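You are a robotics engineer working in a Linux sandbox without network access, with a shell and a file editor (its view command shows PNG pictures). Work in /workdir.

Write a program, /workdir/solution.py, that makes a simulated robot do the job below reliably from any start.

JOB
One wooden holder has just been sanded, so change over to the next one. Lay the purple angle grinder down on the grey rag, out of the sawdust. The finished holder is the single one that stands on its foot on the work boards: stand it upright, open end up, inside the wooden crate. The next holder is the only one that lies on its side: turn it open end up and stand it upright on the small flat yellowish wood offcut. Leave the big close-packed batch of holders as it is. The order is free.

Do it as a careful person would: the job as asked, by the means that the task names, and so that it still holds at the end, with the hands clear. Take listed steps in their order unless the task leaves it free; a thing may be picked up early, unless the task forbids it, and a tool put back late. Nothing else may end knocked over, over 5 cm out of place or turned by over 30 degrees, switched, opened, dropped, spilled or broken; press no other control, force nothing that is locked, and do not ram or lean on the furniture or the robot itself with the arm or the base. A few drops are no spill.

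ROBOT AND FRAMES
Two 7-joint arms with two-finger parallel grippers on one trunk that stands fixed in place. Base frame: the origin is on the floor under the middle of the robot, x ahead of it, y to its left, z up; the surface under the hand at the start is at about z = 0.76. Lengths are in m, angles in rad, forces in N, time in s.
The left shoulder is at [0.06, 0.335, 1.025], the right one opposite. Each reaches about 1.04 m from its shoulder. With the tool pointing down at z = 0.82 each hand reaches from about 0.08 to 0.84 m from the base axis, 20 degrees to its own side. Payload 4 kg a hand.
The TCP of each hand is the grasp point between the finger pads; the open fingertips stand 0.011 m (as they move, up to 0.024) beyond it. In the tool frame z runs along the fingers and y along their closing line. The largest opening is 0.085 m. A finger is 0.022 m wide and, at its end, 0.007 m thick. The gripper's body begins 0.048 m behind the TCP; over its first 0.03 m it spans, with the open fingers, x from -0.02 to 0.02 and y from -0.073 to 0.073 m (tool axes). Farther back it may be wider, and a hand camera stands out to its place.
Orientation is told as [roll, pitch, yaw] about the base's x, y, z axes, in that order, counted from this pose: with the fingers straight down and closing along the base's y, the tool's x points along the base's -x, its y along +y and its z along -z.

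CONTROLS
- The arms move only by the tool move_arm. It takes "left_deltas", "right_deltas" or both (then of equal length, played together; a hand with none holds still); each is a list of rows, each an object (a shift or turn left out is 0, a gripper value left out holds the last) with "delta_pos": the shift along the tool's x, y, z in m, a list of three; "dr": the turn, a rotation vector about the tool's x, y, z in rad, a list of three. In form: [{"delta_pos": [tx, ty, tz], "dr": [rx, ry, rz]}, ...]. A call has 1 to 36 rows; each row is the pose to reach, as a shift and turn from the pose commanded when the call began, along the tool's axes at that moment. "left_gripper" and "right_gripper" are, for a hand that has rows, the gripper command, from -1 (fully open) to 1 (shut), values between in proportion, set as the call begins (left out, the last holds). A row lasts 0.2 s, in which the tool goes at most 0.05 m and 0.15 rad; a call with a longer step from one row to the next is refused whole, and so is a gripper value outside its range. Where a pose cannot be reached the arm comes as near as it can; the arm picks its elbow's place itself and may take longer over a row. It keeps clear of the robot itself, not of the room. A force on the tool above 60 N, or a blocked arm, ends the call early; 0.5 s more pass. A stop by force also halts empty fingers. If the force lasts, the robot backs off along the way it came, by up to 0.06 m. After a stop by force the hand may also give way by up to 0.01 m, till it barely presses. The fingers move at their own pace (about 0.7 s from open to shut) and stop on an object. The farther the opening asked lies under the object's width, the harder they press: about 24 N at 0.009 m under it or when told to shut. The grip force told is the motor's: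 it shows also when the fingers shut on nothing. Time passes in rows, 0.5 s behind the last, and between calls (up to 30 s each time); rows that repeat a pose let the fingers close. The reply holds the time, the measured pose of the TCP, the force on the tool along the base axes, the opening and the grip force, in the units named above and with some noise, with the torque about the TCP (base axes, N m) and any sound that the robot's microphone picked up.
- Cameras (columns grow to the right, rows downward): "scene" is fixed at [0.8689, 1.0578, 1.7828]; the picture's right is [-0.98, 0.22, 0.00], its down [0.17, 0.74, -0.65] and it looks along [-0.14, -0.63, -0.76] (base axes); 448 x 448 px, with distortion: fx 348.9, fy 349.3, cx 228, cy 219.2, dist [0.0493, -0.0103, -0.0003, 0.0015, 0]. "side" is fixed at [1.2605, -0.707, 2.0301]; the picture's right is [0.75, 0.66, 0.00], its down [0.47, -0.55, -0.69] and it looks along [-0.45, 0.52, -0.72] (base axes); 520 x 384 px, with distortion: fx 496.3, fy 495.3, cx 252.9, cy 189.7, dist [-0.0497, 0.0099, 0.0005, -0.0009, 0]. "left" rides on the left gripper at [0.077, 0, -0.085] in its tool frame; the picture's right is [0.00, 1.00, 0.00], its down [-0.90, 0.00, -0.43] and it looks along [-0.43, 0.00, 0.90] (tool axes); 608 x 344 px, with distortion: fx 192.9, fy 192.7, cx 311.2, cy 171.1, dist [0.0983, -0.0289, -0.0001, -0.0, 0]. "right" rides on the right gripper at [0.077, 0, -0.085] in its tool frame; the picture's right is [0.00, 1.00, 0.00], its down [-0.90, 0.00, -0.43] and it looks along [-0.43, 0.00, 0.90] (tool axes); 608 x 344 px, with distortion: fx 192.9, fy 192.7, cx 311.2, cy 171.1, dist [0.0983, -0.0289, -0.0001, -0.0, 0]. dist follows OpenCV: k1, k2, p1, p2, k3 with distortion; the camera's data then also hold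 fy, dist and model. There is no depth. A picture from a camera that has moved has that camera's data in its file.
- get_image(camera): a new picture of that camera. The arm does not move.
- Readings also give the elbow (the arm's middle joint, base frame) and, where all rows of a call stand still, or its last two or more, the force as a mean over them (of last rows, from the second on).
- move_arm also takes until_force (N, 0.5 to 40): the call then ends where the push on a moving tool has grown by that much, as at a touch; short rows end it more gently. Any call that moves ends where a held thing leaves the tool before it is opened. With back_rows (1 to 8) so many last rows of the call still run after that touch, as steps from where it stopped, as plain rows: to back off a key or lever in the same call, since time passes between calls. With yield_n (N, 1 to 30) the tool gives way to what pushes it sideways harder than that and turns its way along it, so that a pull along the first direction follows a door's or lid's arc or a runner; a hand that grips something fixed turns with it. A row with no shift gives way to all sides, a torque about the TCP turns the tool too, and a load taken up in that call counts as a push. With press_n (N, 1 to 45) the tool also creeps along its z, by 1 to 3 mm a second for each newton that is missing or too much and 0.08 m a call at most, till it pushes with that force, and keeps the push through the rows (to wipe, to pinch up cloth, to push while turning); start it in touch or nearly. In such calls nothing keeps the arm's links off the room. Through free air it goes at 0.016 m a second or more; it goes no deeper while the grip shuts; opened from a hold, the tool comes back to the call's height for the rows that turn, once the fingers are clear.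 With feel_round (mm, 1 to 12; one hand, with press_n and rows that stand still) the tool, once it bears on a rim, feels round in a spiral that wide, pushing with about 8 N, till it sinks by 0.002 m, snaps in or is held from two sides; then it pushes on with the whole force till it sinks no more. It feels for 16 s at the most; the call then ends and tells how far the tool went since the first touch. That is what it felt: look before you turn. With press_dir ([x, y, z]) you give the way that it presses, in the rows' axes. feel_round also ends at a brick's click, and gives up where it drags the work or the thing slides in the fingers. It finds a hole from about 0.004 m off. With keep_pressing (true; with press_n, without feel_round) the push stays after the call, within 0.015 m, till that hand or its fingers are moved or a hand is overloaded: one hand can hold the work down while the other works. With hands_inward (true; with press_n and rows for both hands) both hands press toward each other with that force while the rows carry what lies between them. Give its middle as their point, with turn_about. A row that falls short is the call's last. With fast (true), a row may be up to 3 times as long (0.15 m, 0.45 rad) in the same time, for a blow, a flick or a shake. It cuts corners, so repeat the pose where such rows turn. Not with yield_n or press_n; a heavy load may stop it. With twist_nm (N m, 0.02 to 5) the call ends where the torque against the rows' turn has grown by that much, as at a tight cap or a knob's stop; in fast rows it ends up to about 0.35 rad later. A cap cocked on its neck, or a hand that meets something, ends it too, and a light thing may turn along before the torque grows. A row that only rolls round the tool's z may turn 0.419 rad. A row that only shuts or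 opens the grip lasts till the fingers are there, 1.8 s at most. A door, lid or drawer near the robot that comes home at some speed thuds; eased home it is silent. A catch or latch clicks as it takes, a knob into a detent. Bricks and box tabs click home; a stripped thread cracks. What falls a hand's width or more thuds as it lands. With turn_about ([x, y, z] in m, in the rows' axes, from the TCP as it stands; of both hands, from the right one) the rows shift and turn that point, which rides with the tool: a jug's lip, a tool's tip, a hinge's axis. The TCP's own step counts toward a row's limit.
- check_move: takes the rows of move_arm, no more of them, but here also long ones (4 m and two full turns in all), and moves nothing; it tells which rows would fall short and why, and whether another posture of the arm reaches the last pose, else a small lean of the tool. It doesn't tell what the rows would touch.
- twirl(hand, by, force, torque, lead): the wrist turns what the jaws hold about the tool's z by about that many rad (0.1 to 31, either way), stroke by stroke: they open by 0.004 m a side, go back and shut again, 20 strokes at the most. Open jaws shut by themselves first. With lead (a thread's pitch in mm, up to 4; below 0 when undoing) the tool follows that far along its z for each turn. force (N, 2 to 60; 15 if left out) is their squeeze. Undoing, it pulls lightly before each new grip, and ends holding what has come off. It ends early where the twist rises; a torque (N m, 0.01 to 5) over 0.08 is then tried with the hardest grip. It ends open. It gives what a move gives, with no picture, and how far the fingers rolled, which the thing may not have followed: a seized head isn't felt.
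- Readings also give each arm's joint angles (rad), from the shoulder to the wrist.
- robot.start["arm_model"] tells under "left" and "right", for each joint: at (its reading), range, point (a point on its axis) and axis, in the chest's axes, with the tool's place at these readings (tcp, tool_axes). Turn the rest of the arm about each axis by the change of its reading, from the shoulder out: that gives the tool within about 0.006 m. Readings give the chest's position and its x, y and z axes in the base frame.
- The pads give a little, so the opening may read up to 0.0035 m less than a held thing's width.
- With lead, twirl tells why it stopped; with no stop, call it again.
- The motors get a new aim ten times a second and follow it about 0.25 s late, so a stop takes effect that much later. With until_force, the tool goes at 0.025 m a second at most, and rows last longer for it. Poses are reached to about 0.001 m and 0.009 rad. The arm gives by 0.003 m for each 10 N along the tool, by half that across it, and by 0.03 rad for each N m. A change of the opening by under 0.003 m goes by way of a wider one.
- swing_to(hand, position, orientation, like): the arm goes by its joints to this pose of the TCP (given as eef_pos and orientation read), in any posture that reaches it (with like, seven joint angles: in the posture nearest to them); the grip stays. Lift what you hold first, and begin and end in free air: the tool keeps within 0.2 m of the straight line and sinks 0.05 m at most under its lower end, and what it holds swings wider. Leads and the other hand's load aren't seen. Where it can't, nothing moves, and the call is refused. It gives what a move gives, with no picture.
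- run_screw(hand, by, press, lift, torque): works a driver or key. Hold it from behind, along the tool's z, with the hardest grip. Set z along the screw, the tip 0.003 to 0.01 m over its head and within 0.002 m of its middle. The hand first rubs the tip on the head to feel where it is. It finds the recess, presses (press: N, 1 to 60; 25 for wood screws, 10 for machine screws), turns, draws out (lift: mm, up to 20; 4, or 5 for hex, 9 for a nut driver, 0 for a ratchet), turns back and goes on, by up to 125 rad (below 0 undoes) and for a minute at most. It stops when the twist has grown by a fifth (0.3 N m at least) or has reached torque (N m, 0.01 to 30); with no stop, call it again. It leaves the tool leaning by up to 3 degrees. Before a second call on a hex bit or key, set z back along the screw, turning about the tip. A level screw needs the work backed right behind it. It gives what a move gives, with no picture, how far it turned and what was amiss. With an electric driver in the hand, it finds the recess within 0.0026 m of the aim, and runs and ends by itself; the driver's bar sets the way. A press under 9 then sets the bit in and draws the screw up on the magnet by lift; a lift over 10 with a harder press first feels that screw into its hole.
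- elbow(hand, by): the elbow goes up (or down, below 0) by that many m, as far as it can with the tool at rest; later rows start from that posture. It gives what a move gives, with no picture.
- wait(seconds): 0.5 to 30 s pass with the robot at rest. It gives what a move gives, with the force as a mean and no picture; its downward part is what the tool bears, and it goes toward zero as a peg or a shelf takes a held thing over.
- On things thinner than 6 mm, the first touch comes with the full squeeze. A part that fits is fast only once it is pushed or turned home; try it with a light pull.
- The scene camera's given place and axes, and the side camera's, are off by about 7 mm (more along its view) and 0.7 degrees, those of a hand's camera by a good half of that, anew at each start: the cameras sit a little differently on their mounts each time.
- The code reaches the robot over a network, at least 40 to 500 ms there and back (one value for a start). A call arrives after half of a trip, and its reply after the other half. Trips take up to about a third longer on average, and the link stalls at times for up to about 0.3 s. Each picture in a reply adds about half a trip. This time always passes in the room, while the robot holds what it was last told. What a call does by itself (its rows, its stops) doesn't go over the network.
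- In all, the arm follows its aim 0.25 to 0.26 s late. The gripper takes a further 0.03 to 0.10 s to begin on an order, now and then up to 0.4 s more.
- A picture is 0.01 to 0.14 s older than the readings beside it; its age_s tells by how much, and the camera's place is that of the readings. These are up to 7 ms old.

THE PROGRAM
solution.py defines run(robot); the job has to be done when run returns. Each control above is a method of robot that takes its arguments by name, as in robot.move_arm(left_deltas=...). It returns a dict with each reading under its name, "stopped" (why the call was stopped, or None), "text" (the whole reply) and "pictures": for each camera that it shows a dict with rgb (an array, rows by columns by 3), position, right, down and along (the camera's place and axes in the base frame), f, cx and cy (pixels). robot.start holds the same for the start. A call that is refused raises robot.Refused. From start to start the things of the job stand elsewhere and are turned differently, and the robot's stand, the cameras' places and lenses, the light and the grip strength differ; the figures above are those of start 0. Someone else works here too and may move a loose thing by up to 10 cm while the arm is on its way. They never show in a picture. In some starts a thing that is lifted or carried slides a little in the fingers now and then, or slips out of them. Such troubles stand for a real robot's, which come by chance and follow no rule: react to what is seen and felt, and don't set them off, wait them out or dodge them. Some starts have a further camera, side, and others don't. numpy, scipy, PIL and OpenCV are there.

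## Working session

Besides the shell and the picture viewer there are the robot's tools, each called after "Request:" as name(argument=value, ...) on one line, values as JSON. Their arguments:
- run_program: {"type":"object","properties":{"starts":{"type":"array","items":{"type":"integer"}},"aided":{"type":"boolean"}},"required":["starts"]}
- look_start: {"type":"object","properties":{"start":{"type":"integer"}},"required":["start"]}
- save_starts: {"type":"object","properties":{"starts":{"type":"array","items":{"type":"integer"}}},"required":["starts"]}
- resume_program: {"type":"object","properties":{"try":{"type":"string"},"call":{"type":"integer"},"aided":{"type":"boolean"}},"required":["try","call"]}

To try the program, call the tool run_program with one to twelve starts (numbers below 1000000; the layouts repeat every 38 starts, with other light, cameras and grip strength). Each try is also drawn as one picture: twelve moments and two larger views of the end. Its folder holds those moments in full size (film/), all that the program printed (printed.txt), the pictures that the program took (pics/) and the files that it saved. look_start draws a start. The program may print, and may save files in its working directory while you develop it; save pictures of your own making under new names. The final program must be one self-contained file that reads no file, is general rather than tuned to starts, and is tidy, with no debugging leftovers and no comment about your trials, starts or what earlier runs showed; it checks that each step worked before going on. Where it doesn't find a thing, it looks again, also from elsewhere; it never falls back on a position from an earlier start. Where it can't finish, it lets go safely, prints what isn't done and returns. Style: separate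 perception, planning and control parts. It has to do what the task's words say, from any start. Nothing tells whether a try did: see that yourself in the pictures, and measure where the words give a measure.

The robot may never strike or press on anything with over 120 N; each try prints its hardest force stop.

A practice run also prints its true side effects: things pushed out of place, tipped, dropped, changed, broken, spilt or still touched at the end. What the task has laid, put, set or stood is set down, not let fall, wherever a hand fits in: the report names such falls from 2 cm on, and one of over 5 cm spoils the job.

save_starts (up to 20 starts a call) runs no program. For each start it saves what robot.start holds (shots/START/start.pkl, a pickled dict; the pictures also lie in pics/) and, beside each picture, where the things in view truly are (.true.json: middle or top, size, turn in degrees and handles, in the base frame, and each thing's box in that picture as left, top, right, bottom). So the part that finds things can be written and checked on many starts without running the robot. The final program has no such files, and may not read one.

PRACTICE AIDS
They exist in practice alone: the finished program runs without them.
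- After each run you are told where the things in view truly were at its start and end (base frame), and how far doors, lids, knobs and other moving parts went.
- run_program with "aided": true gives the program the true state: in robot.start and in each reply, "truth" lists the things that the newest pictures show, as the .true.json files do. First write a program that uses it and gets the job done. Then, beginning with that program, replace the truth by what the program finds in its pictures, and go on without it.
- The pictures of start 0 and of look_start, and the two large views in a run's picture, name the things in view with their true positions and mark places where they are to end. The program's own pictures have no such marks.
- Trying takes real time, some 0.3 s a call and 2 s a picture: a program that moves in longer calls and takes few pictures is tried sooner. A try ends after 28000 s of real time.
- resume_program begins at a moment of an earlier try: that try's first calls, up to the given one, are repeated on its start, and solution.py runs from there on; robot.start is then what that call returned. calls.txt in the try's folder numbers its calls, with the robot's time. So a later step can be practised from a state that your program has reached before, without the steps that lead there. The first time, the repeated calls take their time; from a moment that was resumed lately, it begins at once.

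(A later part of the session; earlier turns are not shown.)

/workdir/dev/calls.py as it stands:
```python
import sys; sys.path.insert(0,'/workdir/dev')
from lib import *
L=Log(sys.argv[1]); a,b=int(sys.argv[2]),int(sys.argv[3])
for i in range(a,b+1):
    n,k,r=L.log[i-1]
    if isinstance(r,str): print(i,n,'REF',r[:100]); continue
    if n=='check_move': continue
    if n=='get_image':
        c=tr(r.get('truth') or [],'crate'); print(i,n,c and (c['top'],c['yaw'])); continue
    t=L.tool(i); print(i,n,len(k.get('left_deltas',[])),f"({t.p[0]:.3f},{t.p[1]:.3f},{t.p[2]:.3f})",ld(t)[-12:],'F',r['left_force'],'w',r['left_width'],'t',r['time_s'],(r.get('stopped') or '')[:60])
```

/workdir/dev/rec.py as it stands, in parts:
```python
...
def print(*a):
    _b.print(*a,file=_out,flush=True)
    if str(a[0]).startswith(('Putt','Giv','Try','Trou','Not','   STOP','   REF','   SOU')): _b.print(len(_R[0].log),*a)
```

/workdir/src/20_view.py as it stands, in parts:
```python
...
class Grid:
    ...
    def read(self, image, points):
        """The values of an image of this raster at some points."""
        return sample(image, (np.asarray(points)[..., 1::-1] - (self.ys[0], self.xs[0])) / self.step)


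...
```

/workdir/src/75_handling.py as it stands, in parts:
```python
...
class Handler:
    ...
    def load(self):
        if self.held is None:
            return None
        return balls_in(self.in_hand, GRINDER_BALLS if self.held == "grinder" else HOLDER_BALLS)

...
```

Request:
run_program(starts=[2,5,9,22], aided=true)

```text
start 2: the program ran to its end; ended at 1251 s after 767 calls; force stops 0; side effects: angle grinder was let fall 4 cm into its place; picture: runs/019_start2/film.png
truly, at the start (base frame, m): angle grinder middle [0.764, -0.038, 0.816], turned -4.0 degrees; grey rag middle [0.6, 0.189, 0.795]; rough wooden holder middle [0.764, 0.227, 0.841], turned -122.0 degrees; crate top [0.97, 0.626, 0.794], turned -115.0 degrees; rough wooden holder middle [0.635, 0.82, 0.814], turned -160.0 degrees; wood offcut middle [0.403, 0.776, 0.793], turned -135.0 degrees; speed dial middle [0.689, -0.068, 0.807], turned to 90.0 degrees (shut 0.0, open 180.0)
truly, at the end (base frame, m): angle grinder middle [0.598, 0.182, 0.817], turned 50.0 degrees; grey rag middle [0.592, 0.169, 0.789]; rough wooden holder middle [0.976, 0.649, 0.853], turned -51.0 degrees; crate top [0.965, 0.627, 0.794], turned -117.0 degrees; rough wooden holder middle [0.403, 0.776, 0.863], turned -134.0 degrees; wood offcut middle [0.403, 0.776, 0.793], turned -135.0 degrees; sanded wooden holder middle [0.453, -0.454, 0.819], turned 91.0 degrees; sanded wooden holder middle [0.381, -0.44, 0.819], turned -89.0 degrees; sanded wooden holder middle [0.456, -0.535, 0.819], turned 0.0 degrees; sanded wooden holder middle [0.529, -0.461, 0.819], turned -180.0 degrees; sanded wooden holder middle [0.453, -0.374, 0.819], turned 179.0 degrees; sanded wooden holder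 middle [0.384, -0.526, 0.819], turned 0.0 degrees; sanded wooden holder middle [0.533, -0.537, 0.819], turned -90.0 degrees; sanded wooden holder middle [0.461, -0.613, 0.819], turned -91.0 degrees; sanded wooden holder middle [0.605, -0.452, 0.819], turned -90.0 degrees; sanded wooden holder middle [0.388, -0.607, 0.819], turned -90.0 degrees
truly, parts that move: speed dial turns from 0 (shut) to 180 (open) degrees: 90 at the start, 90 to 90 on the way, 90 at the end; sanding pad turns from 0 (shut) to 360 (open) degrees: -0 at the start, -167.6 to 0.8 on the way, -166.3 at the end; grinder switch slides from 0 (shut) to 12 (open) mm: -0 at the start, -0 to -0 on the way, -0 at the end; spindle lock button slides from 0 (shut) to 4 (open) mm: -0 at the start, -0 to -0 on the way, -0 at the end
82    STOP 82 move_arm stopped in row 6 (left hand): the held thing left the tool; the commanded pose is now the measured one
82 Trouble with standing the finished holder in the crate: the arm was stopped: stopped in row 6 (left hand): the held thing left the tool; the commanded pose is now the measured one.
123    STOP 123 move_arm stopped in row 7 (left hand): the held thing left the tool; the commanded pose is now the measured one
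123 Trouble with standing the finished holder in the crate: the arm was stopped: stopped in row 7 (left hand): the held thing left the tool; the commanded pose is now the measured one.
168    STOP 168 move_arm stopped in row 15 (left hand): the held thing left the tool; the commanded pose is now the measured one
168 Trouble with standing the finished holder in the crate: the arm was stopped: stopped in row 15 (left hand): the held thing left the tool; the commanded pose is now the measured one.
243    STOP 243 move_arm stopped in row 11 (left hand): the held thing left the tool; the commanded pose is now the measured one
243    SOUND 243 heard thud
243 Trouble with standing the finished holder in the crate: the arm was stopped: stopped in row 11 (left hand): the held thing left the tool; the commanded pose is now the measured one.
343 Try CHAOS drop of finished [0.882 0.73  0.915]
346 Trouble with standing the finished holder in the crate: chaos.
492 Try CHAOS drop of next [0.406 0.776 0.895]
495 Trouble with standing the next holder on the offcut: chaos.
672 Try CHAOS drop of grinder [0.597 0.171 0.889]
675 Trouble with laying the grinder on the rag: chaos.

start 5: the program ran to its end; ended at 804 s after 489 calls; force stops 0; side effects: rough was dropped, not set down; angle grinder was let fall 5 cm into its place; rough wooden holder was let fall 6 cm into its place; picture: runs/019_start5/film.png
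truly, at the start (base frame, m): angle grinder middle [0.764, -0.037, 0.816], turned -4.0 degrees; grey rag middle [0.6, 0.189, 0.795]; rough wooden holder middle [0.897, 0.29, 0.841], turned -140.0 degrees; crate top [0.664, 0.545, 0.794], turned 176.0 degrees; rough wooden holder middle [0.635, 0.82, 0.814], turned -160.0 degrees; wood offcut middle [0.375, 0.643, 0.793], turned 64.0 degrees; wooden crate middle [0.664, 0.545, 0.887], turned 176.0 degrees; sanded wooden holder middle [0.381, -0.44, 0.819], turned -89.0 degrees; sanded wooden holder middle [0.453, -0.454, 0.819], turned 91.0 degrees; sanded wooden holder middle [0.453, -0.374, 0.819], turned 179.0 degrees; sanded wooden holder middle [0.384, -0.526, 0.819], turned 0.0 degrees; sanded wooden holder middle [0.456, -0.535, 0.819], turned 0.0 degrees; sanded wooden holder middle [0.529, -0.461, 0.819], turned -180.0 degrees; sanded wooden holder middle [0.533, -0.537, 0.819], turned -90.0 degrees; sanded wooden holder middle [0.388, -0.607, 0.819], turned -90.0 degrees; sanded wooden holder middle [0.461, -0.613, 0.819], turned -91.0 degrees
truly, at the end (base frame, m): angle grinder middle [0.608, 0.183, 0.816], turned 40.0 degrees; grey rag middle [0.6, 0.187, 0.79]; rough wooden holder middle [0.663, 0.545, 0.853], turned -143.0 degrees; crate top [0.664, 0.545, 0.794], turned 176.0 degrees; rough wooden holder middle [0.371, 0.644, 0.863], turned 56.0 degrees; wood offcut middle [0.375, 0.643, 0.793], turned 64.0 degrees; sanded wooden holder middle [0.453, -0.454, 0.819], turned 91.0 degrees; sanded wooden holder middle [0.381, -0.44, 0.819], turned -89.0 degrees; sanded wooden holder middle [0.456, -0.535, 0.819], turned 0.0 degrees; sanded wooden holder middle [0.529, -0.461, 0.819], turned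 -180.0 degrees; sanded wooden holder middle [0.453, -0.374, 0.819], turned 179.0 degrees; sanded wooden holder middle [0.384, -0.526, 0.819], turned 0.0 degrees; sanded wooden holder middle [0.533, -0.537, 0.819], turned -90.0 degrees; sanded wooden holder middle [0.461, -0.613, 0.819], turned -91.0 degrees; sanded wooden holder middle [0.605, -0.452, 0.819], turned -90.0 degrees; wooden crate middle [0.664, 0.545, 0.887], turned 176.0 degrees
truly, parts that move: sanding pad turns from 0 (shut) to 360 (open) degrees: -0 at the start, -156.7 to 0.6 on the way, -151.3 at the end; grinder switch slides from 0 (shut) to 12 (open) mm: -0 at the start, -0 to -0 on the way, -0 at the end; speed dial turns from 0 (shut) to 180 (open) degrees: 90 at the start, 90 to 90 on the way, 90 at the end; spindle lock button slides from 0 (shut) to 4 (open) mm: -0 at the start, -0 to -0 on the way, -0 at the end
54 Trouble with standing the finished holder in the crate: the holder has slid to the ends of the fingers.
123 Try CHAOS drop of finished [0.662 0.542 0.913]
126 Trouble with standing the finished holder in the crate: chaos.
264 Try CHAOS drop of next [0.378 0.641 0.896]
267 Trouble with standing the next holder on the offcut: chaos.
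407 Try CHAOS drop of grinder [0.598 0.18  0.89 ]
408    SOUND 408 heard thud
410 Trouble with laying the grinder on the rag: chaos.

start 9: the program ran to its end; ended at 1003 s after 620 calls; force stops 0; side effects: grinder was dropped, not set down; angle grinder was let fall 5 cm into its place; rough wooden holder was let fall 4 cm into its place; picture: runs/019_start9/film.png
truly, at the start (base frame, m): angle grinder middle [0.764, -0.038, 0.816], turned -4.0 degrees; grey rag middle [0.6, 0.189, 0.795]; rough wooden holder middle [0.846, 0.156, 0.841], turned 164.0 degrees; crate top [0.987, 0.458, 0.794], turned 76.0 degrees; rough wooden holder middle [0.635, 0.82, 0.814], turned -160.0 degrees; wood offcut middle [0.476, 0.426, 0.793], turned 122.0 degrees; sanded wooden holder middle [0.381, -0.44, 0.819], turned -89.0 degrees; sanded wooden holder middle [0.453, -0.454, 0.819], turned 91.0 degrees; sanded wooden holder middle [0.384, -0.526, 0.819], turned 0.0 degrees; sanded wooden holder middle [0.453, -0.374, 0.819], turned 179.0 degrees; sanded wooden holder middle [0.456, -0.535, 0.819], turned 0.0 degrees; sanded wooden holder middle [0.529, -0.461, 0.819], turned -180.0 degrees; sanded wooden holder middle [0.388, -0.607, 0.819], turned -90.0 degrees; sanded wooden holder middle [0.533, -0.537, 0.819], turned -90.0 degrees; sanded wooden holder middle [0.461, -0.613, 0.819], turned -91.0 degrees; sanded wooden holder middle [0.605, -0.452, 0.819], turned -90.0 degrees
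truly, at the end (base frame, m): angle grinder middle [0.6, 0.183, 0.816], turned 41.0 degrees; grey rag middle [0.601, 0.187, 0.79]; rough wooden holder middle [0.993, 0.416, 0.853], turned -173.0 degrees; crate top [0.984, 0.46, 0.794], turned 77.0 degrees; rough wooden holder middle [0.477, 0.428, 0.863], turned 33.0 degrees; wood offcut middle [0.476, 0.425, 0.793], turned 122.0 degrees; sanded wooden holder middle [0.453, -0.454, 0.819], turned 91.0 degrees; sanded wooden holder middle [0.381, -0.44, 0.819], turned -89.0 degrees; sanded wooden holder middle [0.456, -0.535, 0.819], turned 0.0 degrees; sanded wooden holder middle [0.529, -0.461, 0.819], turned -180.0 degrees; sanded wooden holder middle [0.453, -0.374, 0.819], turned 179.0 degrees; sanded wooden holder middle [0.384, -0.526, 0.819], turned 0.0 degrees; sanded wooden holder middle [0.533, -0.537, 0.819], turned -90.0 degrees; sanded wooden holder middle [0.461, -0.613, 0.819], turned -91.0 degrees; sanded wooden holder middle [0.605, -0.452, 0.819], turned -90.0 degrees; sanded wooden holder middle [0.388, -0.607, 0.819], turned -90.0 degrees
truly, parts that move: sanding pad turns from 0 (shut) to 360 (open) degrees: -0 at the start, -168.9 to -0 on the way, -150.6 at the end; grinder switch slides from 0 (shut) to 12 (open) mm: -0 at the start, -0 to -0 on the way, -0 at the end; speed dial turns from 0 (shut) to 180 (open) degrees: 90 at the start, 90 to 90 on the way, 90 at the end; spindle lock button slides from 0 (shut) to 4 (open) mm: -0 at the start, -0 to -0 on the way, -0 at the end
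97 Try CHAOS drop of finished [0.877 0.423 0.916]
100 Trouble with standing the finished holder in the crate: chaos.
129    STOP 129 move_arm stopped in row 4 (left hand): the held thing left the tool; the commanded pose is now the measured one
129 Trouble with standing the finished holder in the crate: the arm was stopped: stopped in row 4 (left hand): the held thing left the tool; the commanded pose is now the measured one.
254    STOP 254 move_arm stopped in row 9 (left hand): the held thing left the tool; the commanded pose is now the measured one
254 Trouble with standing the next holder on the offcut: the arm was stopped: stopped in row 9 (left hand): the held thing left the tool; the commanded pose is now the measured one.
294 Trouble with standing the next holder on the offcut: the holder has slid to the ends of the fingers.
350 Try CHAOS drop of next [0.476 0.423 0.898]
353 Trouble with standing the next holder on the offcut: chaos.
531 Try CHAOS drop of grinder [0.598 0.181 0.888]
534 Trouble with laying the grinder on the rag: chaos.

start 22: the program ran to its end; ended at 1057 s after 668 calls; force stops 0; side effects: rough was dropped, not set down; rough wooden holder was let fall 6 cm into its place; picture: runs/019_start22/film.png
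truly, at the start (base frame, m): angle grinder middle [0.814, -0.038, 0.816], turned -4.0 degrees; grey rag middle [0.65, 0.189, 0.795]; rough wooden holder middle [0.928, 0.226, 0.841], turned -32.0 degrees; crate top [0.911, 0.599, 0.794], turned -92.0 degrees; rough wooden holder middle [0.685, 0.82, 0.814], turned -160.0 degrees; wood offcut middle [0.428, 0.756, 0.793], turned -27.0 degrees; speed dial middle [0.739, -0.068, 0.807], turned to 90.0 degrees (shut 0.0, open 180.0)
truly, at the end (base frame, m): angle grinder middle [0.645, 0.182, 0.816], turned 48.0 degrees; grey rag middle [0.649, 0.187, 0.79]; rough wooden holder middle [0.862, 0.523, 0.853], turned 14.0 degrees; crate top [0.888, 0.598, 0.794], turned -92.0 degrees; rough wooden holder middle [0.393, 0.764, 0.863], turned 160.0 degrees; wood offcut middle [0.397, 0.764, 0.793], turned -20.0 degrees; sanded wooden holder middle [0.431, -0.44, 0.819], turned -89.0 degrees; sanded wooden holder middle [0.503, -0.454, 0.819], turned 91.0 degrees; sanded wooden holder middle [0.434, -0.526, 0.819], turned 0.0 degrees; sanded wooden holder middle [0.506, -0.535, 0.819], turned 0.0 degrees; sanded wooden holder middle [0.503, -0.374, 0.819], turned 179.0 degrees; sanded wooden holder middle [0.579, -0.461, 0.819], turned -180.0 degrees; sanded wooden holder middle [0.438, -0.607, 0.819], turned -90.0 degrees; sanded wooden holder middle [0.583, -0.537, 0.819], turned -90.0 degrees; sanded wooden holder middle [0.511, -0.613, 0.819], turned -91.0 degrees; sanded wooden holder middle [0.655, -0.452, 0.819], turned -90.0 degrees
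truly, parts that move: speed dial turns from 0 (shut) to 180 (open) degrees: 90 at the start, 90 to 90 on the way, 90 at the end; sanding pad turns from 0 (shut) to 360 (open) degrees: -0 at the start, -211.3 to 0.2 on the way, -210.9 at the end; grinder switch slides from 0 (shut) to 12 (open) mm: -0 at the start, -0 to -0 on the way, -0 at the end; spindle lock button slides from 0 (shut) to 4 (open) mm: -0 at the start, -0 to -0 on the way, -0 at the end
70 Try CHAOS drop of finished [0.88  0.517 0.914]
73 Trouble with standing the finished holder in the crate: chaos.
206 Trouble with standing the next holder on the offcut: the holder has slid to the ends of the fingers.
290    REFUSED swing_to it found no way there; nothing moved
293    REFUSED swing_to it found no way there; nothing moved
293 Trouble with standing the next holder on the offcut: the arm cannot get there.
301    REFUSED swing_to it found no way there; nothing moved
304    REFUSED swing_to it found no way there; nothing moved
373    STOP 373 move_arm stopped in row 10 (left hand): the held thing left the tool; the commanded pose is now the measured one
373 Trouble with standing the next holder on the offcut: the arm was stopped: stopped in row 10 (left hand): the held thing left the tool; the commanded pose is now the measured one.
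419 Try CHAOS drop of next [0.397 0.764 0.894]
422 Trouble with standing the next holder on the offcut: chaos.
575 Try CHAOS drop of grinder [0.645 0.171 0.888]
576    SOUND 576 heard thud
578 Trouble with laying the grinder on the rag: chaos.
```

```bash
cd /workdir && for s in 2 5 9 22; do echo "=== $s"; awk '/CHAOS/{n=16} n>0{print; n--}' runs/019_start$s/trace.txt | cut -c1-150; done
```

```text
=== 2
Try CHAOS drop of finished [0.882 0.73  0.915]
Trouble with standing the finished holder in the crate: chaos.
 355 track 0.49 d[1, 0, 0] err[-1, 0, -10] tilt 0/None
 369 see finished 0.54 [0.875 0.716 0.855] err[1, 1, 2] tilt 0/0
 369 plan_holder (0.875,0.716,0.897 h60 l50^) skew 0 -> [0.902 0.676 0.855] place
 381 track 0.52 d[0, -2, 0] err[0, 0, 2] tilt 0/0
 383 feel_towards False left 2mm (0.876,0.714,0.898 h60 l50^)
 384 grasp 0.0732
 388 find 0.59 d[0, 1, -1] 1deg err[-2, -2, 1] tilt 1/0
 393 find 0.54 d[-1, -1, 0] 1deg err[-2, -2, 0] tilt 1/1
 395 feel_towards True left 18mm (0.901,0.675,0.900 h40 l52^)
 398 track 0.47 d[4, 2, 0] err[-1, 0, 2] tilt 0/0
 407 track 0.49 d[-1, 0, 0] err[-4, 1, -10] tilt 0/None
 408 feel_towards False left 1mm (0.728,0.728,0.976 h29 l35^)
 409 feel_towards True left 18mm (0.740,0.723,0.975 h29 l35^)
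 426 see crate 0.51 [0.963 0.627 0.784] err[-2, 0, -10] tilt 0/None
Try CHAOS drop of next [0.406 0.776 0.895]
Trouble with standing the next holder on the offcut: chaos.
 516 see next 0.47 [0.411 0.774 0.865] err[0, 1, 2] tilt 0/0
 519 track 0.17 d[-2, -3, 0] err[-1, -2, -9] tilt 0/0
 575 see offcut 0.52 [0.402 0.776 0.784] err[-1, 0, -9] tilt 0/0
 575 plan_holder (0.411,0.774,0.895 h0 l0v) skew 0 -> [0.402 0.776 0.865] place
 584 track 0.43 d[0, -1, 0] err[0, 0, 2] tilt 0/0
 586 feel_towards False left 1mm (0.411,0.774,0.895 h-59 l0v)
 587 grasp 0.0688
 591 find 0.61 d[0, 0, -1] 0deg err[-1, 0, 1] tilt 0/0
 599 find 0.56 d[0, 0, 4] 0deg err[0, 0, 1] tilt 1/0
 600 track 0.71 d[2, -1, 0] err[1, 0, -9] tilt 0/0
 605 find 0.55 d[0, 0, 0] 0deg err[0, 0, 1] tilt 0/0
 607 feel_towards True left 17mm (0.403,0.776,0.891 h-134 l1v)
 610 track 0.47 d[1, 0, 0] err[0, 0, 2] tilt 0/0
 610 plan_grinder (0.725,-0.032,0.818 h-7 l15^) -> [ 0.561 -0.01   0.818] slide
Try CHAOS drop of grinder [0.597 0.171 0.889]
Trouble with laying the grinder on the rag: chaos.
 701 see grinder 0.64 [0.61  0.164 0.818] err[-1, -2, 2] tilt 30/97
 701 plan_grinder (0.634,0.183,0.818 h52 l0v) -> [0.596 0.181 0.818] place
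 709 track 0.47 d[-3, -2, 0] err[-4, -3, 2] tilt 30/97
 711 feel_towards False left 1mm (0.633,0.182,0.819 h129 l0^)
 712 grasp 0.0649
 715 feel_towards True left 14mm (0.616,0.201,0.820 h76 l0^)
 741 see grinder 0.62 [0.597 0.179 0.818] err[-1, -3, 1] tilt 20/97
 750 find_rag [0.618 0.144] area 0.020
 757 track 0.46 d[-1, 0, 0] err[0, 0, 2] tilt 0/0
 762 track 0.52 d[0, 2, 0] err[0, 0, 2] tilt 0/0
=== 5
Try CHAOS drop of finished [0.662 0.542 0.913]
Trouble with standing the finished holder in the crate: chaos.
 135 track 0.51 d[0, 0, 0] err[-2, -2, -11] tilt 0/None
 147 see finished 0.52 [0.662 0.541 0.854] err[0, -1, 1] tilt 0/0
 147 plan_holder (0.662,0.541,0.884 h0 l0v) skew 0 -> [0.662 0.544 0.854] place
 153 track 0.50 d[1, 0, 0] err[1, -2, 1] tilt 0/0
 155 feel_towards False left 1mm (0.663,0.540,0.884 h0 l0v)
 156 grasp 0.0688
 160 find 0.61 d[0, 0, 0] 0deg err[1, 0, 1] tilt 0/0
 165 find 0.57 d[-1, 0, -2] 0deg err[-1, -1, 0] tilt 0/1
 167 feel_towards True left 17mm (0.664,0.544,0.884 h37 l0^)
 170 track 0.56 d[1, 0, 0] err[0, -1, 1] tilt 0/0
 170 plan_holder (0.636,0.818,0.827 h85 l14^) skew 6 -> [0.52  0.852 0.815] slide
 180 track 0.48 d[0, 0, 0] err[0, 1, 1] tilt 87/87
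 182 feel_towards False left 2mm (0.635,0.819,0.827 h84 l14^)
 183 grasp 0.0657
Try CHAOS drop of next [0.378 0.641 0.896]
Trouble with standing the next holder on the offcut: chaos.
 288 see next 0.54 [0.373 0.646 0.864] err[1, -1, 1] tilt 0/0
 291 track 0.00 d[0, 0, 0] err[1, -1, -10] tilt 0/0
 301 see offcut 0.60 [0.373 0.642 0.783] err[-2, -1, -10] tilt 0/0
 301 plan_holder (0.373,0.646,0.894 h54 l10^) skew 0 -> [0.373 0.642 0.864] place
 307 track 0.54 d[0, -1, 0] err[1, -1, 1] tilt 0/0
 309 feel_towards False left 1mm (0.373,0.646,0.894 h51 l10^)
 310 grasp 0.0686
 314 find 0.52 d[0, 0, 0] 0deg err[0, -1, 0] tilt 1/0
 323 find 0.51 d[0, 0, 1] 0deg err[0, 0, 2] tilt 20/19
 324 track 0.73 d[3, 1, 0] err[1, -1, -10] tilt 0/0
 330 find 0.44 d[2, 3, 1] 4deg err[-1, -1, 2] tilt 4/4
 332 feel_towards True left 20mm (0.370,0.642,0.893 h56 l6^)
 335 track 0.53 d[-1, 1, 0] err[1, -1, 1] tilt 0/0
 335 plan_grinder (0.725,-0.033,0.817 h-7 l15^) -> [ 0.561 -0.012  0.817] slide
Try CHAOS drop of grinder [0.598 0.18  0.89 ]
   SOUND 408 heard thud
Trouble with laying the grinder on the rag: chaos.
 430 see grinder 0.65 [0.608 0.18  0.817] err[1, -4, 1] tilt 20/97
 430 plan_grinder (0.632,0.199,0.817 h-45 l0^) -> [0.607 0.18  0.817] place
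 440 track 0.51 d[-4, -3, 0] err[-4, -7, 1] tilt 20/97
 442 feel_towards False left 2mm (0.630,0.199,0.817 h0 l0v)
 443 grasp 0.0647
 446 feel_towards True left 13mm (0.630,0.199,0.818 h128 l0v)
 468 see grinder 0.64 [0.607 0.179 0.817] err[-1, -4, 1] tilt 20/97
 474 find_rag [0.601 0.182] area 0.028
 483 track 0.46 d[-1, 1, 0] err[0, 0, 1] tilt 0/0
 486 track 0.57 d[-1, 1, 0] err[0, 0, 1] tilt 0/0
=== 9
Try CHAOS drop of finished [0.877 0.423 0.916]
Trouble with standing the finished holder in the crate: chaos.
 105 track 0.52 d[1, 0, 0] err[-2, -1, -9] tilt 0/None
 116 see finished 0.62 [0.886 0.421 0.856] err[0, 0, 3] tilt 0/0
 116 plan_holder (0.886,0.421,0.886 h8 l25^) skew 0 -> [0.878 0.423 0.856] place
 120 track 0.47 d[-1, -1, 0] err[-2, -1, 3] tilt 0/0
 122 feel_towards False left 0mm (0.884,0.420,0.886 h7 l25^)
 123 grasp 0.0691
 127 find 0.58 d[2, 0, -16] 0deg err[-3, -1, 8] tilt 0/2
   STOP 129 move_arm stopped in row 4 (left hand): the held thing left the tool; the commanded pose is now the measured one
Trouble with standing the finished holder in the crate: the arm was stopped: stopped in row 4 (left hand): the held thing left the tool; the commanded
 136 track 0.52 d[1, 0, 0] err[-2, -1, -9] tilt 0/None
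 149 see finished 0.60 [0.892 0.419 0.856] err[0, -1, 3] tilt 0/0
 149 plan_holder (0.892,0.419,0.898 h3 l30^) skew 0 -> [0.887 0.462 0.856] place
 153 track 0.54 d[-2, 0, 0] err[-2, -1, 3] tilt 0/0
 155 feel_towards False left 0mm (0.890,0.419,0.897 h3 l30^)
Try CHAOS drop of next [0.476 0.423 0.898]
Trouble with standing the next holder on the offcut: chaos.
 374 see next 0.48 [0.479 0.422 0.866] err[0, 0, 3] tilt 0/0
 379 track 0.26 d[-12, 2, 0] err[-12, 2, -8] tilt 0/0
 435 see offcut 0.49 [0.472 0.43  0.785] err[-4, 6, -8] tilt 0/0
 435 plan_holder (0.479,0.422,0.896 h0 l0v) skew 0 -> [0.472 0.43  0.866] place
 441 track 0.47 d[-1, -1, 0] err[0, -1, 3] tilt 0/0
 443 feel_towards False left 1mm (0.478,0.422,0.896 h122 l0v)
 444 grasp 0.0692
 448 find 0.62 d[0, 0, 0] 0deg err[-1, 0, 3] tilt 0/0
 456 find 0.56 d[-1, -1, -15] 1deg err[0, -2, 1] tilt 1/2
 457 track 0.34 d[1, -4, 0] err[-3, 2, -8] tilt 0/0
 458 see offcut 0.72 [0.478 0.424 0.785] err[2, -2, -8] tilt 0/0
 460 find 0.57 d[0, 0, 1] 0deg err[0, -2, 2] tilt 1/2
 469 find 0.55 d[0, 0, 0] 0deg err[0, -2, 1] tilt 1/2
 471 feel_towards True left 17mm (0.477,0.424,0.910 h39 l1^)
Try CHAOS drop of grinder [0.598 0.181 0.888]
Trouble with laying the grinder on the rag: chaos.
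 558 see grinder 0.67 [0.604 0.173 0.819] err[-1, -3, 3] tilt 30/97
 558 plan_grinder (0.627,0.192,0.819 h-21 l0v) -> [0.599 0.181 0.819] place
 567 track 0.49 d[-3, -3, 0] err[-4, -6, 3] tilt 30/97
 569 feel_towards False left 1mm (0.628,0.192,0.819 h40 l0^)
 570 grasp 0.0644
 573 feel_towards True left 13mm (0.623,0.201,0.820 h40 l0^)
 597 see grinder 0.68 [0.598 0.179 0.819] err[-2, -4, 3] tilt 30/97
 607 find_rag [0.6   0.181] area 0.028
 610 track 0.50 d[1, 0, 0] err[0, -1, 3] tilt 0/0
 615 track 0.55 d[1, 1, 0] err[-2, -1, 3] tilt 0/0
=== 22
Try CHAOS drop of finished [0.88  0.517 0.914]
Trouble with standing the finished holder in the crate: chaos.
  80 track 0.51 d[0, 1, 0] err[-3, -1, -11] tilt 0/None
  93 see finished 0.57 [0.882 0.518 0.854] err[0, 0, 1] tilt 0/0
  93 plan_crate_pull [-0.02   0.001  0.   ]
 104 track 0.32 d[3, 0, 0] err[0, -1, -11] tilt 0/None
 105 feel_towards False left 2mm (0.814,0.600,0.976 h-2 l30^)
 106 feel_towards True left 14mm (0.798,0.603,0.975 h-2 l30^)
 127 see crate 0.51 [0.885 0.597 0.783] err[-3, -1, -11] tilt 0/None
 127 plan_holder (0.859,0.518,0.896 h17 l25^) skew 4 -> [0.863 0.538 0.854] place
 134 track 0.52 d[-1, -1, 0] err[-1, -1, 1] tilt 0/0
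 136 feel_towards False left 1mm (0.858,0.517,0.897 h16 l25^)
 137 grasp 0.0705
 141 find 0.63 d[0, 0, 1] 1deg err[-1, -1, 2] tilt 1/1
 146 find 0.57 d[6, 4, -28] 2deg err[0, -3, 0] tilt 2/3
 151 find 0.57 d[0, 0, 0] 0deg err[0, -3, 0] tilt 0/2
Try CHAOS drop of next [0.397 0.764 0.894]
Trouble with standing the next holder on the offcut: chaos.
 442 see next 0.55 [0.397 0.765 0.864] err[0, 0, 1] tilt 0/0
 445 track 0.00 d[0, 0, 0] err[0, -1, -10] tilt 0/0
 460 see offcut 0.55 [0.395 0.762 0.783] err[-2, -2, -10] tilt 0/0
 460 plan_holder (0.397,0.765,0.894 h0 l0v) skew 0 -> [0.395 0.762 0.864] place
 467 track 0.53 d[0, -1, 0] err[0, -1, 1] tilt 0/0
 469 feel_towards False left 2mm (0.397,0.766,0.895 h161 l0v)
 470 grasp 0.0687
 474 find 0.64 d[0, 0, 0] 0deg err[-1, -1, 1] tilt 0/0
 485 find 0.60 d[0, 1, -28] 1deg err[1, -1, 0] tilt 1/2
 486 track 0.72 d[2, 1, 0] err[0, -1, -10] tilt 0/0
 496 find 0.58 d[0, 0, 0] 0deg err[0, -2, 0] tilt 0/2
 498 feel_towards True left 18mm (0.396,0.764,0.923 h-86 l1v)
 501 track 0.52 d[-2, 0, 0] err[0, -2, 1] tilt 0/0
 501 plan_grinder (0.772,-0.034,0.817 h-7 l20^) -> [ 0.567 -0.038  0.817] slide
Try CHAOS drop of grinder [0.645 0.171 0.888]
   SOUND 576 heard thud
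Trouble with laying the grinder on the rag: chaos.
 599 see grinder 0.64 [0.655 0.168 0.817] err[-2, -3, 1] tilt 20/97
 599 plan_grinder (0.679,0.186,0.817 h38 l20^) -> [0.645 0.181 0.817] place
 608 track 0.64 d[-3, -3, 0] err[-5, -6, 1] tilt 20/97
 610 feel_towards False left 1mm (0.678,0.186,0.817 h38 l20^)
 611 grasp 0.0645
 614 feel_towards True left 13mm (0.664,0.201,0.818 h47 l20^)
 643 see grinder 0.64 [0.644 0.178 0.817] err[-1, -4, 1] tilt 20/97
 652 find_rag [0.651 0.172] area 0.026
 658 track 0.46 d[0, 1, 0] err[0, 0, 1] tilt 0/0
 665 track 0.58 d[0, 1, 0] err[0, 0, 1] tilt 0/0
```

```bash
cd /workdir && cat dev/slips.py; ls runs; ls runs/019_start9; cat runs/019_start9/printed.txt | head; python3 dev/calls.py 019_start9 122 131
```

```text
import sys; sys.path.insert(0,'/workdir/dev')
from lib import *
for run in sys.argv[1:]:
    if not os.path.exists(f'/workdir/runs/{run}/log.pkl'): continue
    D=pickle.load(open(f'/workdir/runs/{run}/log.pkl','rb')); L=Log.__new__(Log); L.log=D['log']
    for i,(n,k,r) in enumerate(L.log,1):
        if isinstance(r,dict) and 'left the tool' in (r.get('stopped') or ''):
            t=L.tool(i); land=None
            for j in range(i,min(i+60,len(L.log))):
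                if L.log[j][0]=='get_image':
                    T=[x for x in L.truth(j+1) if x['name'].startswith('rough') and gap(x['centre'],(0.635,0.82))>0.06 and gap(x['centre'],t.p)<0.5]
                    if T: land=min(T,key=lambda x:gap(x['centre'],t.p)); break
            if land:
                d=np.array(land['centre'])-t.p; f=unit(t.z*(1,1,0))
                print(run,i,ld(t),'->',land['centre'],land['tilt'],f'fwd {d@f:.2f} side {d@np.cross(UP,f):.2f}')
            else: print(run,i,ld(t))
003_start0
004_start0
004_start11
004_start13
004_start2
004_start4
004_start5
005_start0
006_start0
007_start0
008_start0
009_start14
010_start1
011_start0
011_start2
012_start2
012_start22
012_start4
012_start5
013_start0
014_start0
014_start4
014_start9
015_start13
015_start14
015_start16
015_start18
015_start21
015_start23
016_start0
017_start10
017_start15
017_start17
017_start20
017_start25
017_start4
018_start1
018_start12
018_start19
018_start26
018_start3
018_start7
019_start2
019_start22
019_start5
019_start9
calls.txt
film
film.png
log.pkl
pics
printed.txt
solution.py
trace.txt
97 Try CHAOS drop of finished [0.877 0.423 0.916]
100 Trouble with standing the finished holder in the crate: chaos.
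129    STOP 129 move_arm stopped in row 4 (left hand): the held thing left the tool; the commanded pose is now the measured one
129 Trouble with standing the finished holder in the crate: the arm was stopped: stopped in row 4 (left hand): the held thing left the tool; the commanded pose is now the measured one.
254    STOP 254 move_arm stopped in row 9 (left hand): the held thing left the tool; the commanded pose is now the measured one
254 Trouble with standing the next holder on the offcut: the arm was stopped: stopped in row 9 (left hand): the held thing left the tool; the commanded pose is now the measured one.
294 Trouble with standing the next holder on the offcut: the holder has slid to the ends of the fingers.
350 Try CHAOS drop of next [0.476 0.423 0.898]
353 Trouble with standing the next holder on the offcut: chaos.
531 Try CHAOS drop of grinder [0.598 0.181 0.888]
122 move_arm 14 (0.884,0.420,0.886) .89 h7 l25^) F [0.4, -0.2, -0.7] w 0.0853 t 233.6 
123 move_arm 5 (0.885,0.421,0.890) .89 h6 l25^) F [-0.7, 0.0, 3.3] w 0.0691 t 235.4 
124 get_image ([0.895, 0.482, 0.794], 76.0)
125 move_arm 5 (0.884,0.420,0.917) .92 h6 l25^) F [0.3, 0.2, -0.6] w 0.0691 t 237.2 
126 get_image ([0.895, 0.482, 0.794], 76.0)
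127 wait 0 (0.884,0.420,0.916) .92 h6 l25^) F [-0.2, -0.5, -0.2] w 0.0691 t 238.5 
129 move_arm 4 (0.877,0.423,0.936) .94 h6 l25^) F [0.1, -0.2, 0.6] w 0.0001 t 241.4 stopped in row 4 (left hand): the held thing left the tool; 
130 wait 0 (0.877,0.423,0.936) .94 h6 l25^) F [0.8, 0.1, 0.0] w 0.0001 t 242.5 
131 move_arm 5 (0.877,0.423,0.936) .94 h6 l25^) F [-0.2, -0.3, -0.4] w 0.0851 t 244.9 
```

```bash
cd /workdir && python3 - <<'E'
import sys,re; sys.path.insert(0,'/workdir/dev')
from lib import *
for d in sorted(glob.glob('runs/01[0-9]_*')):
    if not os.path.exists(d+'/trace.txt') or not os.path.exists(d+'/log.pkl'): continue
    T=open(d+'/trace.txt').read().split('\n')
    ev=[(i,l) for i,l in enumerate(T) if 'left the tool' in l and 'STOP' in l or 'CHAOS' in l]
    if not ev: continue
    log=pickle.load(open(d+'/log.pkl','rb'))['log']
    for i,l in ev:
        nxt=next((x for x in T[i:] if re.search(r'see (finished|next|grinder)',x)),'')
        if 'CHAOS' in l: print(d[5:],'CHAOS',l[15:],'=>',nxt[5:50]); continue
        n=int(l.split()[1]); r=log[n-1][2]
        print(d[5:],'REAL ',n,np.round(r['left_eef_pos'],3),r.get('heard',''),'=>',nxt[5:50])
E
```

```text
011_start2 REAL  71 [0.584 0.7   0.967]  => see next 0.50 [0.58  0.74  0.816] err[1, 2, 2
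011_start2 REAL  127 [0.456 0.563 0.927]  => see next 0.49 [0.454 0.564 0.816] err[1, 2, 2
012_start22 REAL  55 [0.822 0.359 1.125] thud => see finished 0.33 [0.822 0.458 0.855] err[-61
012_start22 REAL  398 [0.805 0.228 0.958]  => see finished 0.54 [0.82  0.21  0.816] err[-1,
012_start22 REAL  479 [0.887 0.512 1.011] thud => see finished 0.55 [0.857 0.502 0.855] err[-2,
012_start5 REAL  62 [0.53  0.583 1.132]  => see finished 0.39 [0.707 0.568 0.829] err[1, 
012_start5 REAL  91 [0.657 0.645 1.079] thud => see finished 0.48 [0.68  0.57  0.829] err[0, 
012_start5 REAL  314 [0.43  0.827 0.939]  => see next 0.54 [0.428 0.79  0.817] err[0, -1, 
014_start0 CHAOS at [0.908 0.179 1.006] standing => see finished 0.42 [1.019 0.144 0.816] err[0, 
014_start0 CHAOS at [0.934 0.222 1.065] lying => see finished 0.43 [0.976 0.278 0.816] err[-2,
014_start0 CHAOS at [0.908 0.259 0.828] lying => see finished 0.48 [0.921 0.266 0.816] err[-1,
014_start0 CHAOS at [0.883 0.271 0.863] lying => see finished 0.48 [0.921 0.266 0.816] err[-1,
014_start4 CHAOS at [0.84  0.189 1.081] standing => see finished 0.48 [0.782 0.16  0.816] err[0, 
014_start4 CHAOS at [0.787 0.19  1.012] lying => see finished 0.53 [0.737 0.167 0.816] err[-2,
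014_start4 CHAOS at [0.464 0.457 0.971] lying => see next 0.44 [0.449 0.487 0.816] err[-2, 0, 
014_start4 CHAOS at [0.531 0.481 0.89 ] lying => see next 0.49 [0.527 0.505 0.816] err[0, 2, -
014_start9 CHAOS at [0.903 0.095 0.962] standing => see finished 0.46 [1.011 0.07  0.816] err[-1,
014_start9 CHAOS at [0.843 0.278 1.065] lying => see finished 0.46 [0.565 0.136 0.816] err[0, 
014_start9 CHAOS at [0.466 0.176 0.831] lying => see finished 0.51 [0.47  0.176 0.816] err[-2,
014_start9 CHAOS at [0.617 0.399 1.03 ] standing => see finished 0.47 [0.523 0.502 0.816] err[-2,
015_start16 REAL  105 [0.839 0.274 1.084]  => see finished 0.50 [0.966 0.266 0.815] err[0, 
015_start18 REAL  78 [0.962 0.137 1.071] thud => see finished 0.48 [0.867 0.127 0.816] err[-2,
015_start18 REAL  115 [0.605 0.536 1.077] thud => see finished 0.50 [0.554 0.403 0.816] err[0, 
017_start25 REAL  253 [0.439 0.37  0.935]  => see next 0.56 [0.415 0.413 0.816] err[-1, -1,
018_start1 CHAOS at [0.859 0.258 0.961] standing => see finished 0.54 [0.725 0.186 0.815] err[0, 
018_start1 CHAOS at [0.712 0.207 1.042] lying => see finished 0.54 [0.688 0.161 0.815] err[1, 
018_start1 CHAOS at [0.648 0.472 0.997] lying => see finished 0.52 [0.587 0.431 0.815] err[0, 
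018_start1 CHAOS at [0.607 0.449 1.121] lying => see finished 0.55 [0.532 0.447 0.827] err[1, 
018_start12 CHAOS at [0.781 0.373 1.12 ] standing => see finished 0.53 [0.79  0.348 0.856] err[0, 
018_start12 CHAOS at [0.515 0.809 0.85 ] lying => see next 0.49 [0.517 0.815 0.817] err[-1, 1, 
018_start12 CHAOS at [0.502 0.825 0.916] lying => see next 0.49 [0.517 0.815 0.817] err[-1, 1, 
018_start12 CHAOS at [0.507 0.697 0.863] lying => see next 0.55 [0.469 0.663 0.817] err[0, -1, 
018_start19 CHAOS at [0.925 0.463 0.89 ] standing => see finished 0.56 [0.926 0.462 0.855] err[1, 
018_start19 CHAOS at [0.457 0.803 0.883] lying => see next 0.53 [0.436 0.788 0.816] err[0, -1, 
018_start26 CHAOS at [0.76  0.141 0.897] standing => see finished 0.51 [0.761 0.139 0.843] err[-1,
018_start26 CHAOS at [0.769 0.281 0.988] standing => see finished 0.54 [0.683 0.157 0.816] err[-2,
018_start26 CHAOS at [0.656 0.274 0.907] lying => see finished 0.59 [0.652 0.254 0.821] err[-1,
018_start26 CHAOS at [0.656 0.248 0.906] lying => see finished 0.57 [0.632 0.214 0.82 ] err[-2,
018_start26 REAL  255 [0.615 0.46  0.981]  => see finished 0.53 [0.617 0.491 0.816] err[-1,
018_start26 REAL  432 [0.672 0.308 0.964]  => see finished 0.51 [0.686 0.326 0.843] err[-1,
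018_start3 REAL  46 [0.83  0.116 0.923]  => see finished 0.56 [0.858 0.131 0.843] err[1, 
018_start3 CHAOS at [0.736 0.516 1.023] standing => see finished 0.57 [0.828 0.508 0.828] err[0, 
018_start3 CHAOS at [0.826 0.509 1.06 ] lying => see finished 0.63 [0.827 0.51  0.828] err[1, 
018_start3 CHAOS at [0.645 0.534 1.067] lying => see finished 0.56 [0.69  0.423 0.828] err[1, 
018_start3 CHAOS at [0.626 0.818 0.931] lying => see next 0.57 [0.627 0.796 0.816] err[0, 1, 2
018_start7 CHAOS at [0.564 0.821 0.845] lying => see next 0.55 [0.56  0.807 0.815] err[-1, 1, 
019_start2 REAL  82 [0.763 0.23  0.993]  => see finished 0.52 [0.806 0.227 0.843] err[0, 
019_start2 REAL  123 [0.805 0.228 1.015]  => see finished 0.42 [0.933 0.124 0.816] err[0, 
019_start2 REAL  168 [0.724 0.314 0.905]  => see finished 0.47 [0.781 0.229 0.816] err[1, 
019_start2 REAL  243 [0.785 0.498 1.15 ] thud => see finished 0.55 [0.581 0.265 0.822] err[0, 
019_start2 CHAOS of finished [0.882 0.73  0.915] => see finished 0.54 [0.875 0.716 0.855] err[1, 
019_start2 CHAOS of next [0.406 0.776 0.895] => see next 0.47 [0.411 0.774 0.865] err[0, 1, 2
019_start2 CHAOS of grinder [0.597 0.171 0.889] => see grinder 0.64 [0.61  0.164 0.818] err[-1, 
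019_start22 CHAOS of finished [0.88  0.517 0.914] => see finished 0.57 [0.882 0.518 0.854] err[0, 
019_start22 REAL  373 [0.453 0.642 0.929]  => see next 0.54 [0.455 0.546 0.842] err[-1, -1,
019_start22 CHAOS of next [0.397 0.764 0.894] => see next 0.55 [0.397 0.765 0.864] err[0, 0, 1
019_start22 CHAOS of grinder [0.645 0.171 0.888] => see grinder 0.64 [0.655 0.168 0.817] err[-2, 
019_start5 CHAOS of finished [0.662 0.542 0.913] => see finished 0.52 [0.662 0.541 0.854] err[0, 
019_start5 CHAOS of next [0.378 0.641 0.896] => see next 0.54 [0.373 0.646 0.864] err[1, -1, 
019_start5 CHAOS of grinder [0.598 0.18  0.89 ] => see grinder 0.65 [0.608 0.18  0.817] err[1, -
019_start9 CHAOS of finished [0.877 0.423 0.916] => see finished 0.62 [0.886 0.421 0.856] err[0, 
019_start9 REAL  129 [0.877 0.423 0.936]  => see finished 0.60 [0.892 0.419 0.856] err[0, 
019_start9 REAL  254 [0.474 0.658 0.928]  => see next 0.53 [0.563 0.652 0.817] err[-1, -2,
019_start9 CHAOS of next [0.476 0.423 0.898] => see next 0.48 [0.479 0.422 0.866] err[0, 0, 3
019_start9 CHAOS of grinder [0.598 0.181 0.888] => see grinder 0.67 [0.604 0.173 0.819] err[-1, 
```

```bash
cd /workdir && awk '$1>=195 && $1<=420 || /Trou|STOP|REF|CHECK/' runs/019_start22/trace.txt | cut -c1-210 | sed -n 1,60p; python3 dev/calls.py 019_start22 272 312
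```

```text
Trouble with standing the finished holder in the crate: chaos.
 199 track 0.50 d[1, 1, 0] err[0, 1, 1] tilt 87/87
 201 feel_towards False left 0mm (0.594,0.829,0.815 h110 l13^)
 202 grasp 0.0665
 206 find 0.56 d[0, 1, -29] 0deg err[-1, 1, 0] tilt 87/87
Trouble with standing the next holder on the offcut: the holder has slid to the ends of the fingers.
 208 feel_towards True left 60mm (0.593,0.830,0.844 h110 l13^)
 228 see next 0.55 [0.592 0.83  0.815] err[-1, 1, 1] tilt 87/87
 231 track 0.79 d[-1, 1, 0] err[-2, 0, -10] tilt 0/0
 231 plan_holder (0.592,0.830,0.815 h110 l13^) skew 0 -> [0.584 0.66  0.815] rest
 239 track 0.50 d[1, 1, 0] err[0, 1, 1] tilt 87/87
 241 feel_towards False left 1mm (0.593,0.831,0.814 h108 l13^)
 242 grasp 0.0671
 246 find 0.52 d[0, -1, 0] 0deg err[-1, 0, 1] tilt 87/87
 253 find 0.39 d[-1, -1, 0] 0deg err[-1, 0, 1] tilt 87/87
 255 feel_towards True left 18mm (0.586,0.662,0.815 h30 l13^)
 258 track 0.45 d[0, 0, 0] err[-1, -1, 1] tilt 87/87
 258 plan_holder (0.584,0.660,0.815 h-150 l7v) skew 0 -> [0.428 0.755 0.864] place
 262 track 0.48 d[0, 0, 0] err[0, -2, 1] tilt 87/87
 264 feel_towards False left 1mm (0.585,0.660,0.816 h-149 l7v)
 265 grasp 0.0689
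 269 find 0.55 d[1, 1, -5] 2deg err[-1, -1, 2] tilt 85/86
 275 find 0.51 d[0, 0, 0] 0deg err[-1, -1, 1] tilt 55/56
 276 track 0.64 d[0, -2, 0] err[-1, -3, -10] tilt 0/0
   REFUSED swing_to it found no way there; nothing moved
   REFUSED swing_to it found no way there; nothing moved
Trouble with standing the next holder on the offcut: the arm cannot get there.
   REFUSED swing_to it found no way there; nothing moved
   REFUSED swing_to it found no way there; nothing moved
 307 feel_towards True left 120mm (0.453,0.459,0.904 h75 l79^)
   CHECK 334 row 1, 2, 3, 4, 5, 6, 7, 8, 9, 10, 11, 12, 13, 14, 15 (row 1: joint 1, 6 at its end (1 is at the shoulder); short by 0.007
   CHECK 335 row 5, 6, 7, 8, 9 (row 5: joint 1, 6 at its end (1 is at the shoulder); short by 0.026 m and 0.0 rad; another posture of t
   CHECK 336 row 5, 6, 7, 8, 9 (row 5: joint 1, 6 at its end (1 is at the shoulder); short by 0.026 m and 0.0 rad; another posture of t
 336 see next 0.57 [0.464 0.471 0.842] err[0, -1, 1] tilt 0/0
   CHECK 337 row 1, 2, 3, 4, 5, 6, 7, 8, 9, 10, 11, 12 (row 1: joint 1, 6 at its end (1 is at the shoulder); short by 0.013 m and 0.017
   CHECK 338 row 5, 6, 7, 8, 9 (row 5: joint 1, 6 at its end (1 is at the shoulder); short by 0.026 m and 0.0 rad; another posture of t
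   CHECK 339 row 5, 6, 7, 8, 9 (row 5: joint 1, 6 at its end (1 is at the shoulder); short by 0.026 m and 0.0 rad; another posture of t
 340 track 0.00 d[0, 0, 0] err[30, -9, -10] tilt 0/0
   CHECK 341 row 1, 2, 3, 4, 5, 6, 7, 8, 9, 10, 11, 12 (row 1: joint 1, 6 at its end (1 is at the shoulder); short by 0.013 m and 0.017
   CHECK 342 row 5, 6, 7, 8, 9 (row 5: joint 1, 6 at its end (1 is at the shoulder); short by 0.026 m and 0.0 rad; another posture of t
   CHECK 343 row 5, 6, 7, 8, 9 (row 5: joint 1, 6 at its end (1 is at the shoulder); short by 0.026 m and 0.0 rad; another posture of t
   CHECK 351 row 6, 7 (row 6: joint 1 at its end (1 is at the shoulder); short by 0.017 m and 0.035 rad; another posture of the arm rea
 355 swing (0.444,0.705,1.180 h109 l15^)
 360 see offcut 0.75 [0.397 0.763 0.783] err[0, -1, -10] tilt 0/0
 360 plan_holder (0.464,0.471,0.872 h0 l0v) skew 0 -> [0.397 0.763 0.864] place
 364 track 0.52 d[0, -1, 0] err[0, -2, 1] tilt 0/0
 366 feel_towards False left 1mm (0.464,0.470,0.872 h-126 l0v)
 367 grasp 0.0686
 371 find 0.62 d[0, 0, 0] 0deg err[-1, -1, 1] tilt 0/0
   STOP 373 move_arm stopped in row 10 (left hand): the held thing left the tool; the commanded pose is now the measured one
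Trouble with standing the next holder on the offcut: the arm was stopped: stopped in row 10 (left hand): the held thing left the tool; the commanded pose is now the measured one.
 391 see next 0.54 [0.455 0.546 0.842] err[-1, -1, 1] tilt 0/0
 394 track 0.80 d[-2, 0, 0] err[-2, -1, -10] tilt 0/0
 394 plan_holder (0.455,0.546,0.872 h0 l0v) skew 0 -> [0.397 0.763 0.864] place
 400 track 0.54 d[1, 0, 0] err[-1, -2, 1] tilt 0/0
 402 feel_towards False left 1mm (0.455,0.545,0.873 h-3 l0^)
 403 grasp 0.0689
 407 find 0.62 d[0, 0, 0] 0deg err[0, -1, 1] tilt 0/0
 412 find 0.60 d[0, 0, -1] 0deg err[0, -2, 0] tilt 0/1
 413 track 0.72 d[0, 0, 0] err[0, -1, -10] tilt 0/0
273 move_arm 10 (0.495,0.563,0.905) 90 h41 l23^) F [0.7, 0.2, -1.3] w 0.0649 t 471.1 
274 get_image ([0.888, 0.598, 0.794], -92.0)
275 wait 0 (0.495,0.563,0.905) 91 h41 l23^) F [-0.3, 0.1, -1.1] w 0.0649 t 472.3 
276 get_image ([0.888, 0.598, 0.794], -92.0)
278 move_arm 4 (0.494,0.565,0.935) 94 h41 l23^) F [-1.2, 0.0, -1.5] w 0.0649 t 474.4 
280 move_arm 16 (0.613,0.635,0.909) 91 h42 l56^) F [0.3, 0.2, 0.0] w 0.0649 t 478.2 
282 move_arm 16 (0.427,0.748,0.933) 93 h86 l79^) F [-0.7, 0.0, -0.5] w 0.0695 t 482.0 
283 elbow 0 (0.428,0.748,0.933) 93 h86 l78^) F [-0.1, 0.5, -1.3] w 0.0695 t 484.0 
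285 move_arm 5 (0.429,0.747,0.925) 93 h86 l78^) F [3.2, -9.2, 50.1] w 0.0705 t 485.6 
287 move_arm 17 (0.428,0.747,1.149) 15 h86 l79^) F [0.2, -0.7, -0.8] w 0.0705 t 489.6 
289 move_arm 4 (0.427,0.749,1.179) 18 h86 l79^) F [0.3, -0.4, -0.4] w 0.0705 t 491.1 
290 swing_to REF it found no way there; nothing moved
292 move_arm 19 (0.450,0.458,1.200) 20 h86 l79^) F [-0.5, 0.1, -1.5] w 0.0705 t 495.6 
293 swing_to REF it found no way there; nothing moved
294 wait 0 (0.449,0.459,1.200) 20 h86 l79^) F [1.3, -0.2, -1.8] w 0.0705 t 496.7 
296 move_arm 21 (0.519,0.490,0.902) 90 h76 l78^) F [-5.7, -9.7, 52.6] w 0.0705 t 501.6 
298 move_arm 18 (0.510,0.491,1.151) 15 h75 l79^) F [0.3, -0.2, -0.8] w 0.0705 t 505.9 
300 move_arm 4 (0.506,0.492,1.180) 18 h75 l79^) F [0.5, 0.0, -0.3] w 0.0705 t 507.3 
301 swing_to REF it found no way there; nothing moved
303 move_arm 6 (0.453,0.460,1.200) 20 h75 l79^) F [0.2, -0.4, 0.1] w 0.0705 t 509.2 
304 swing_to REF it found no way there; nothing moved
305 move_arm 31 (0.451,0.461,1.094) 09 h75 l79^) F [0.0, 0.1, -0.3] w 0.0705 t 516.0 
306 move_arm 31 (0.454,0.459,0.992) 99 h75 l79^) F [-0.2, 0.2, -1.2] w 0.0705 t 522.8 
307 move_arm 31 (0.453,0.459,0.904) 90 h75 l79^) F [0.4, 0.2, -0.5] w 0.0701 t 528.9 stopped in row 28 (left hand): the force on the tool changed
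308 move_arm 5 (0.453,0.459,0.904) 90 h75 l79^) F [0.2, -0.1, -0.6] w 0.0854 t 530.7 
309 move_arm 10 (0.429,0.374,0.921) 92 h75 l79^) F [0.1, 0.5, 1.0] w 0.0854 t 533.3 
311 move_arm 5 (0.414,0.316,0.981) 98 h75 l79^) F [-0.7, -1.0, 0.3] w 0.0854 t 535.0 
```

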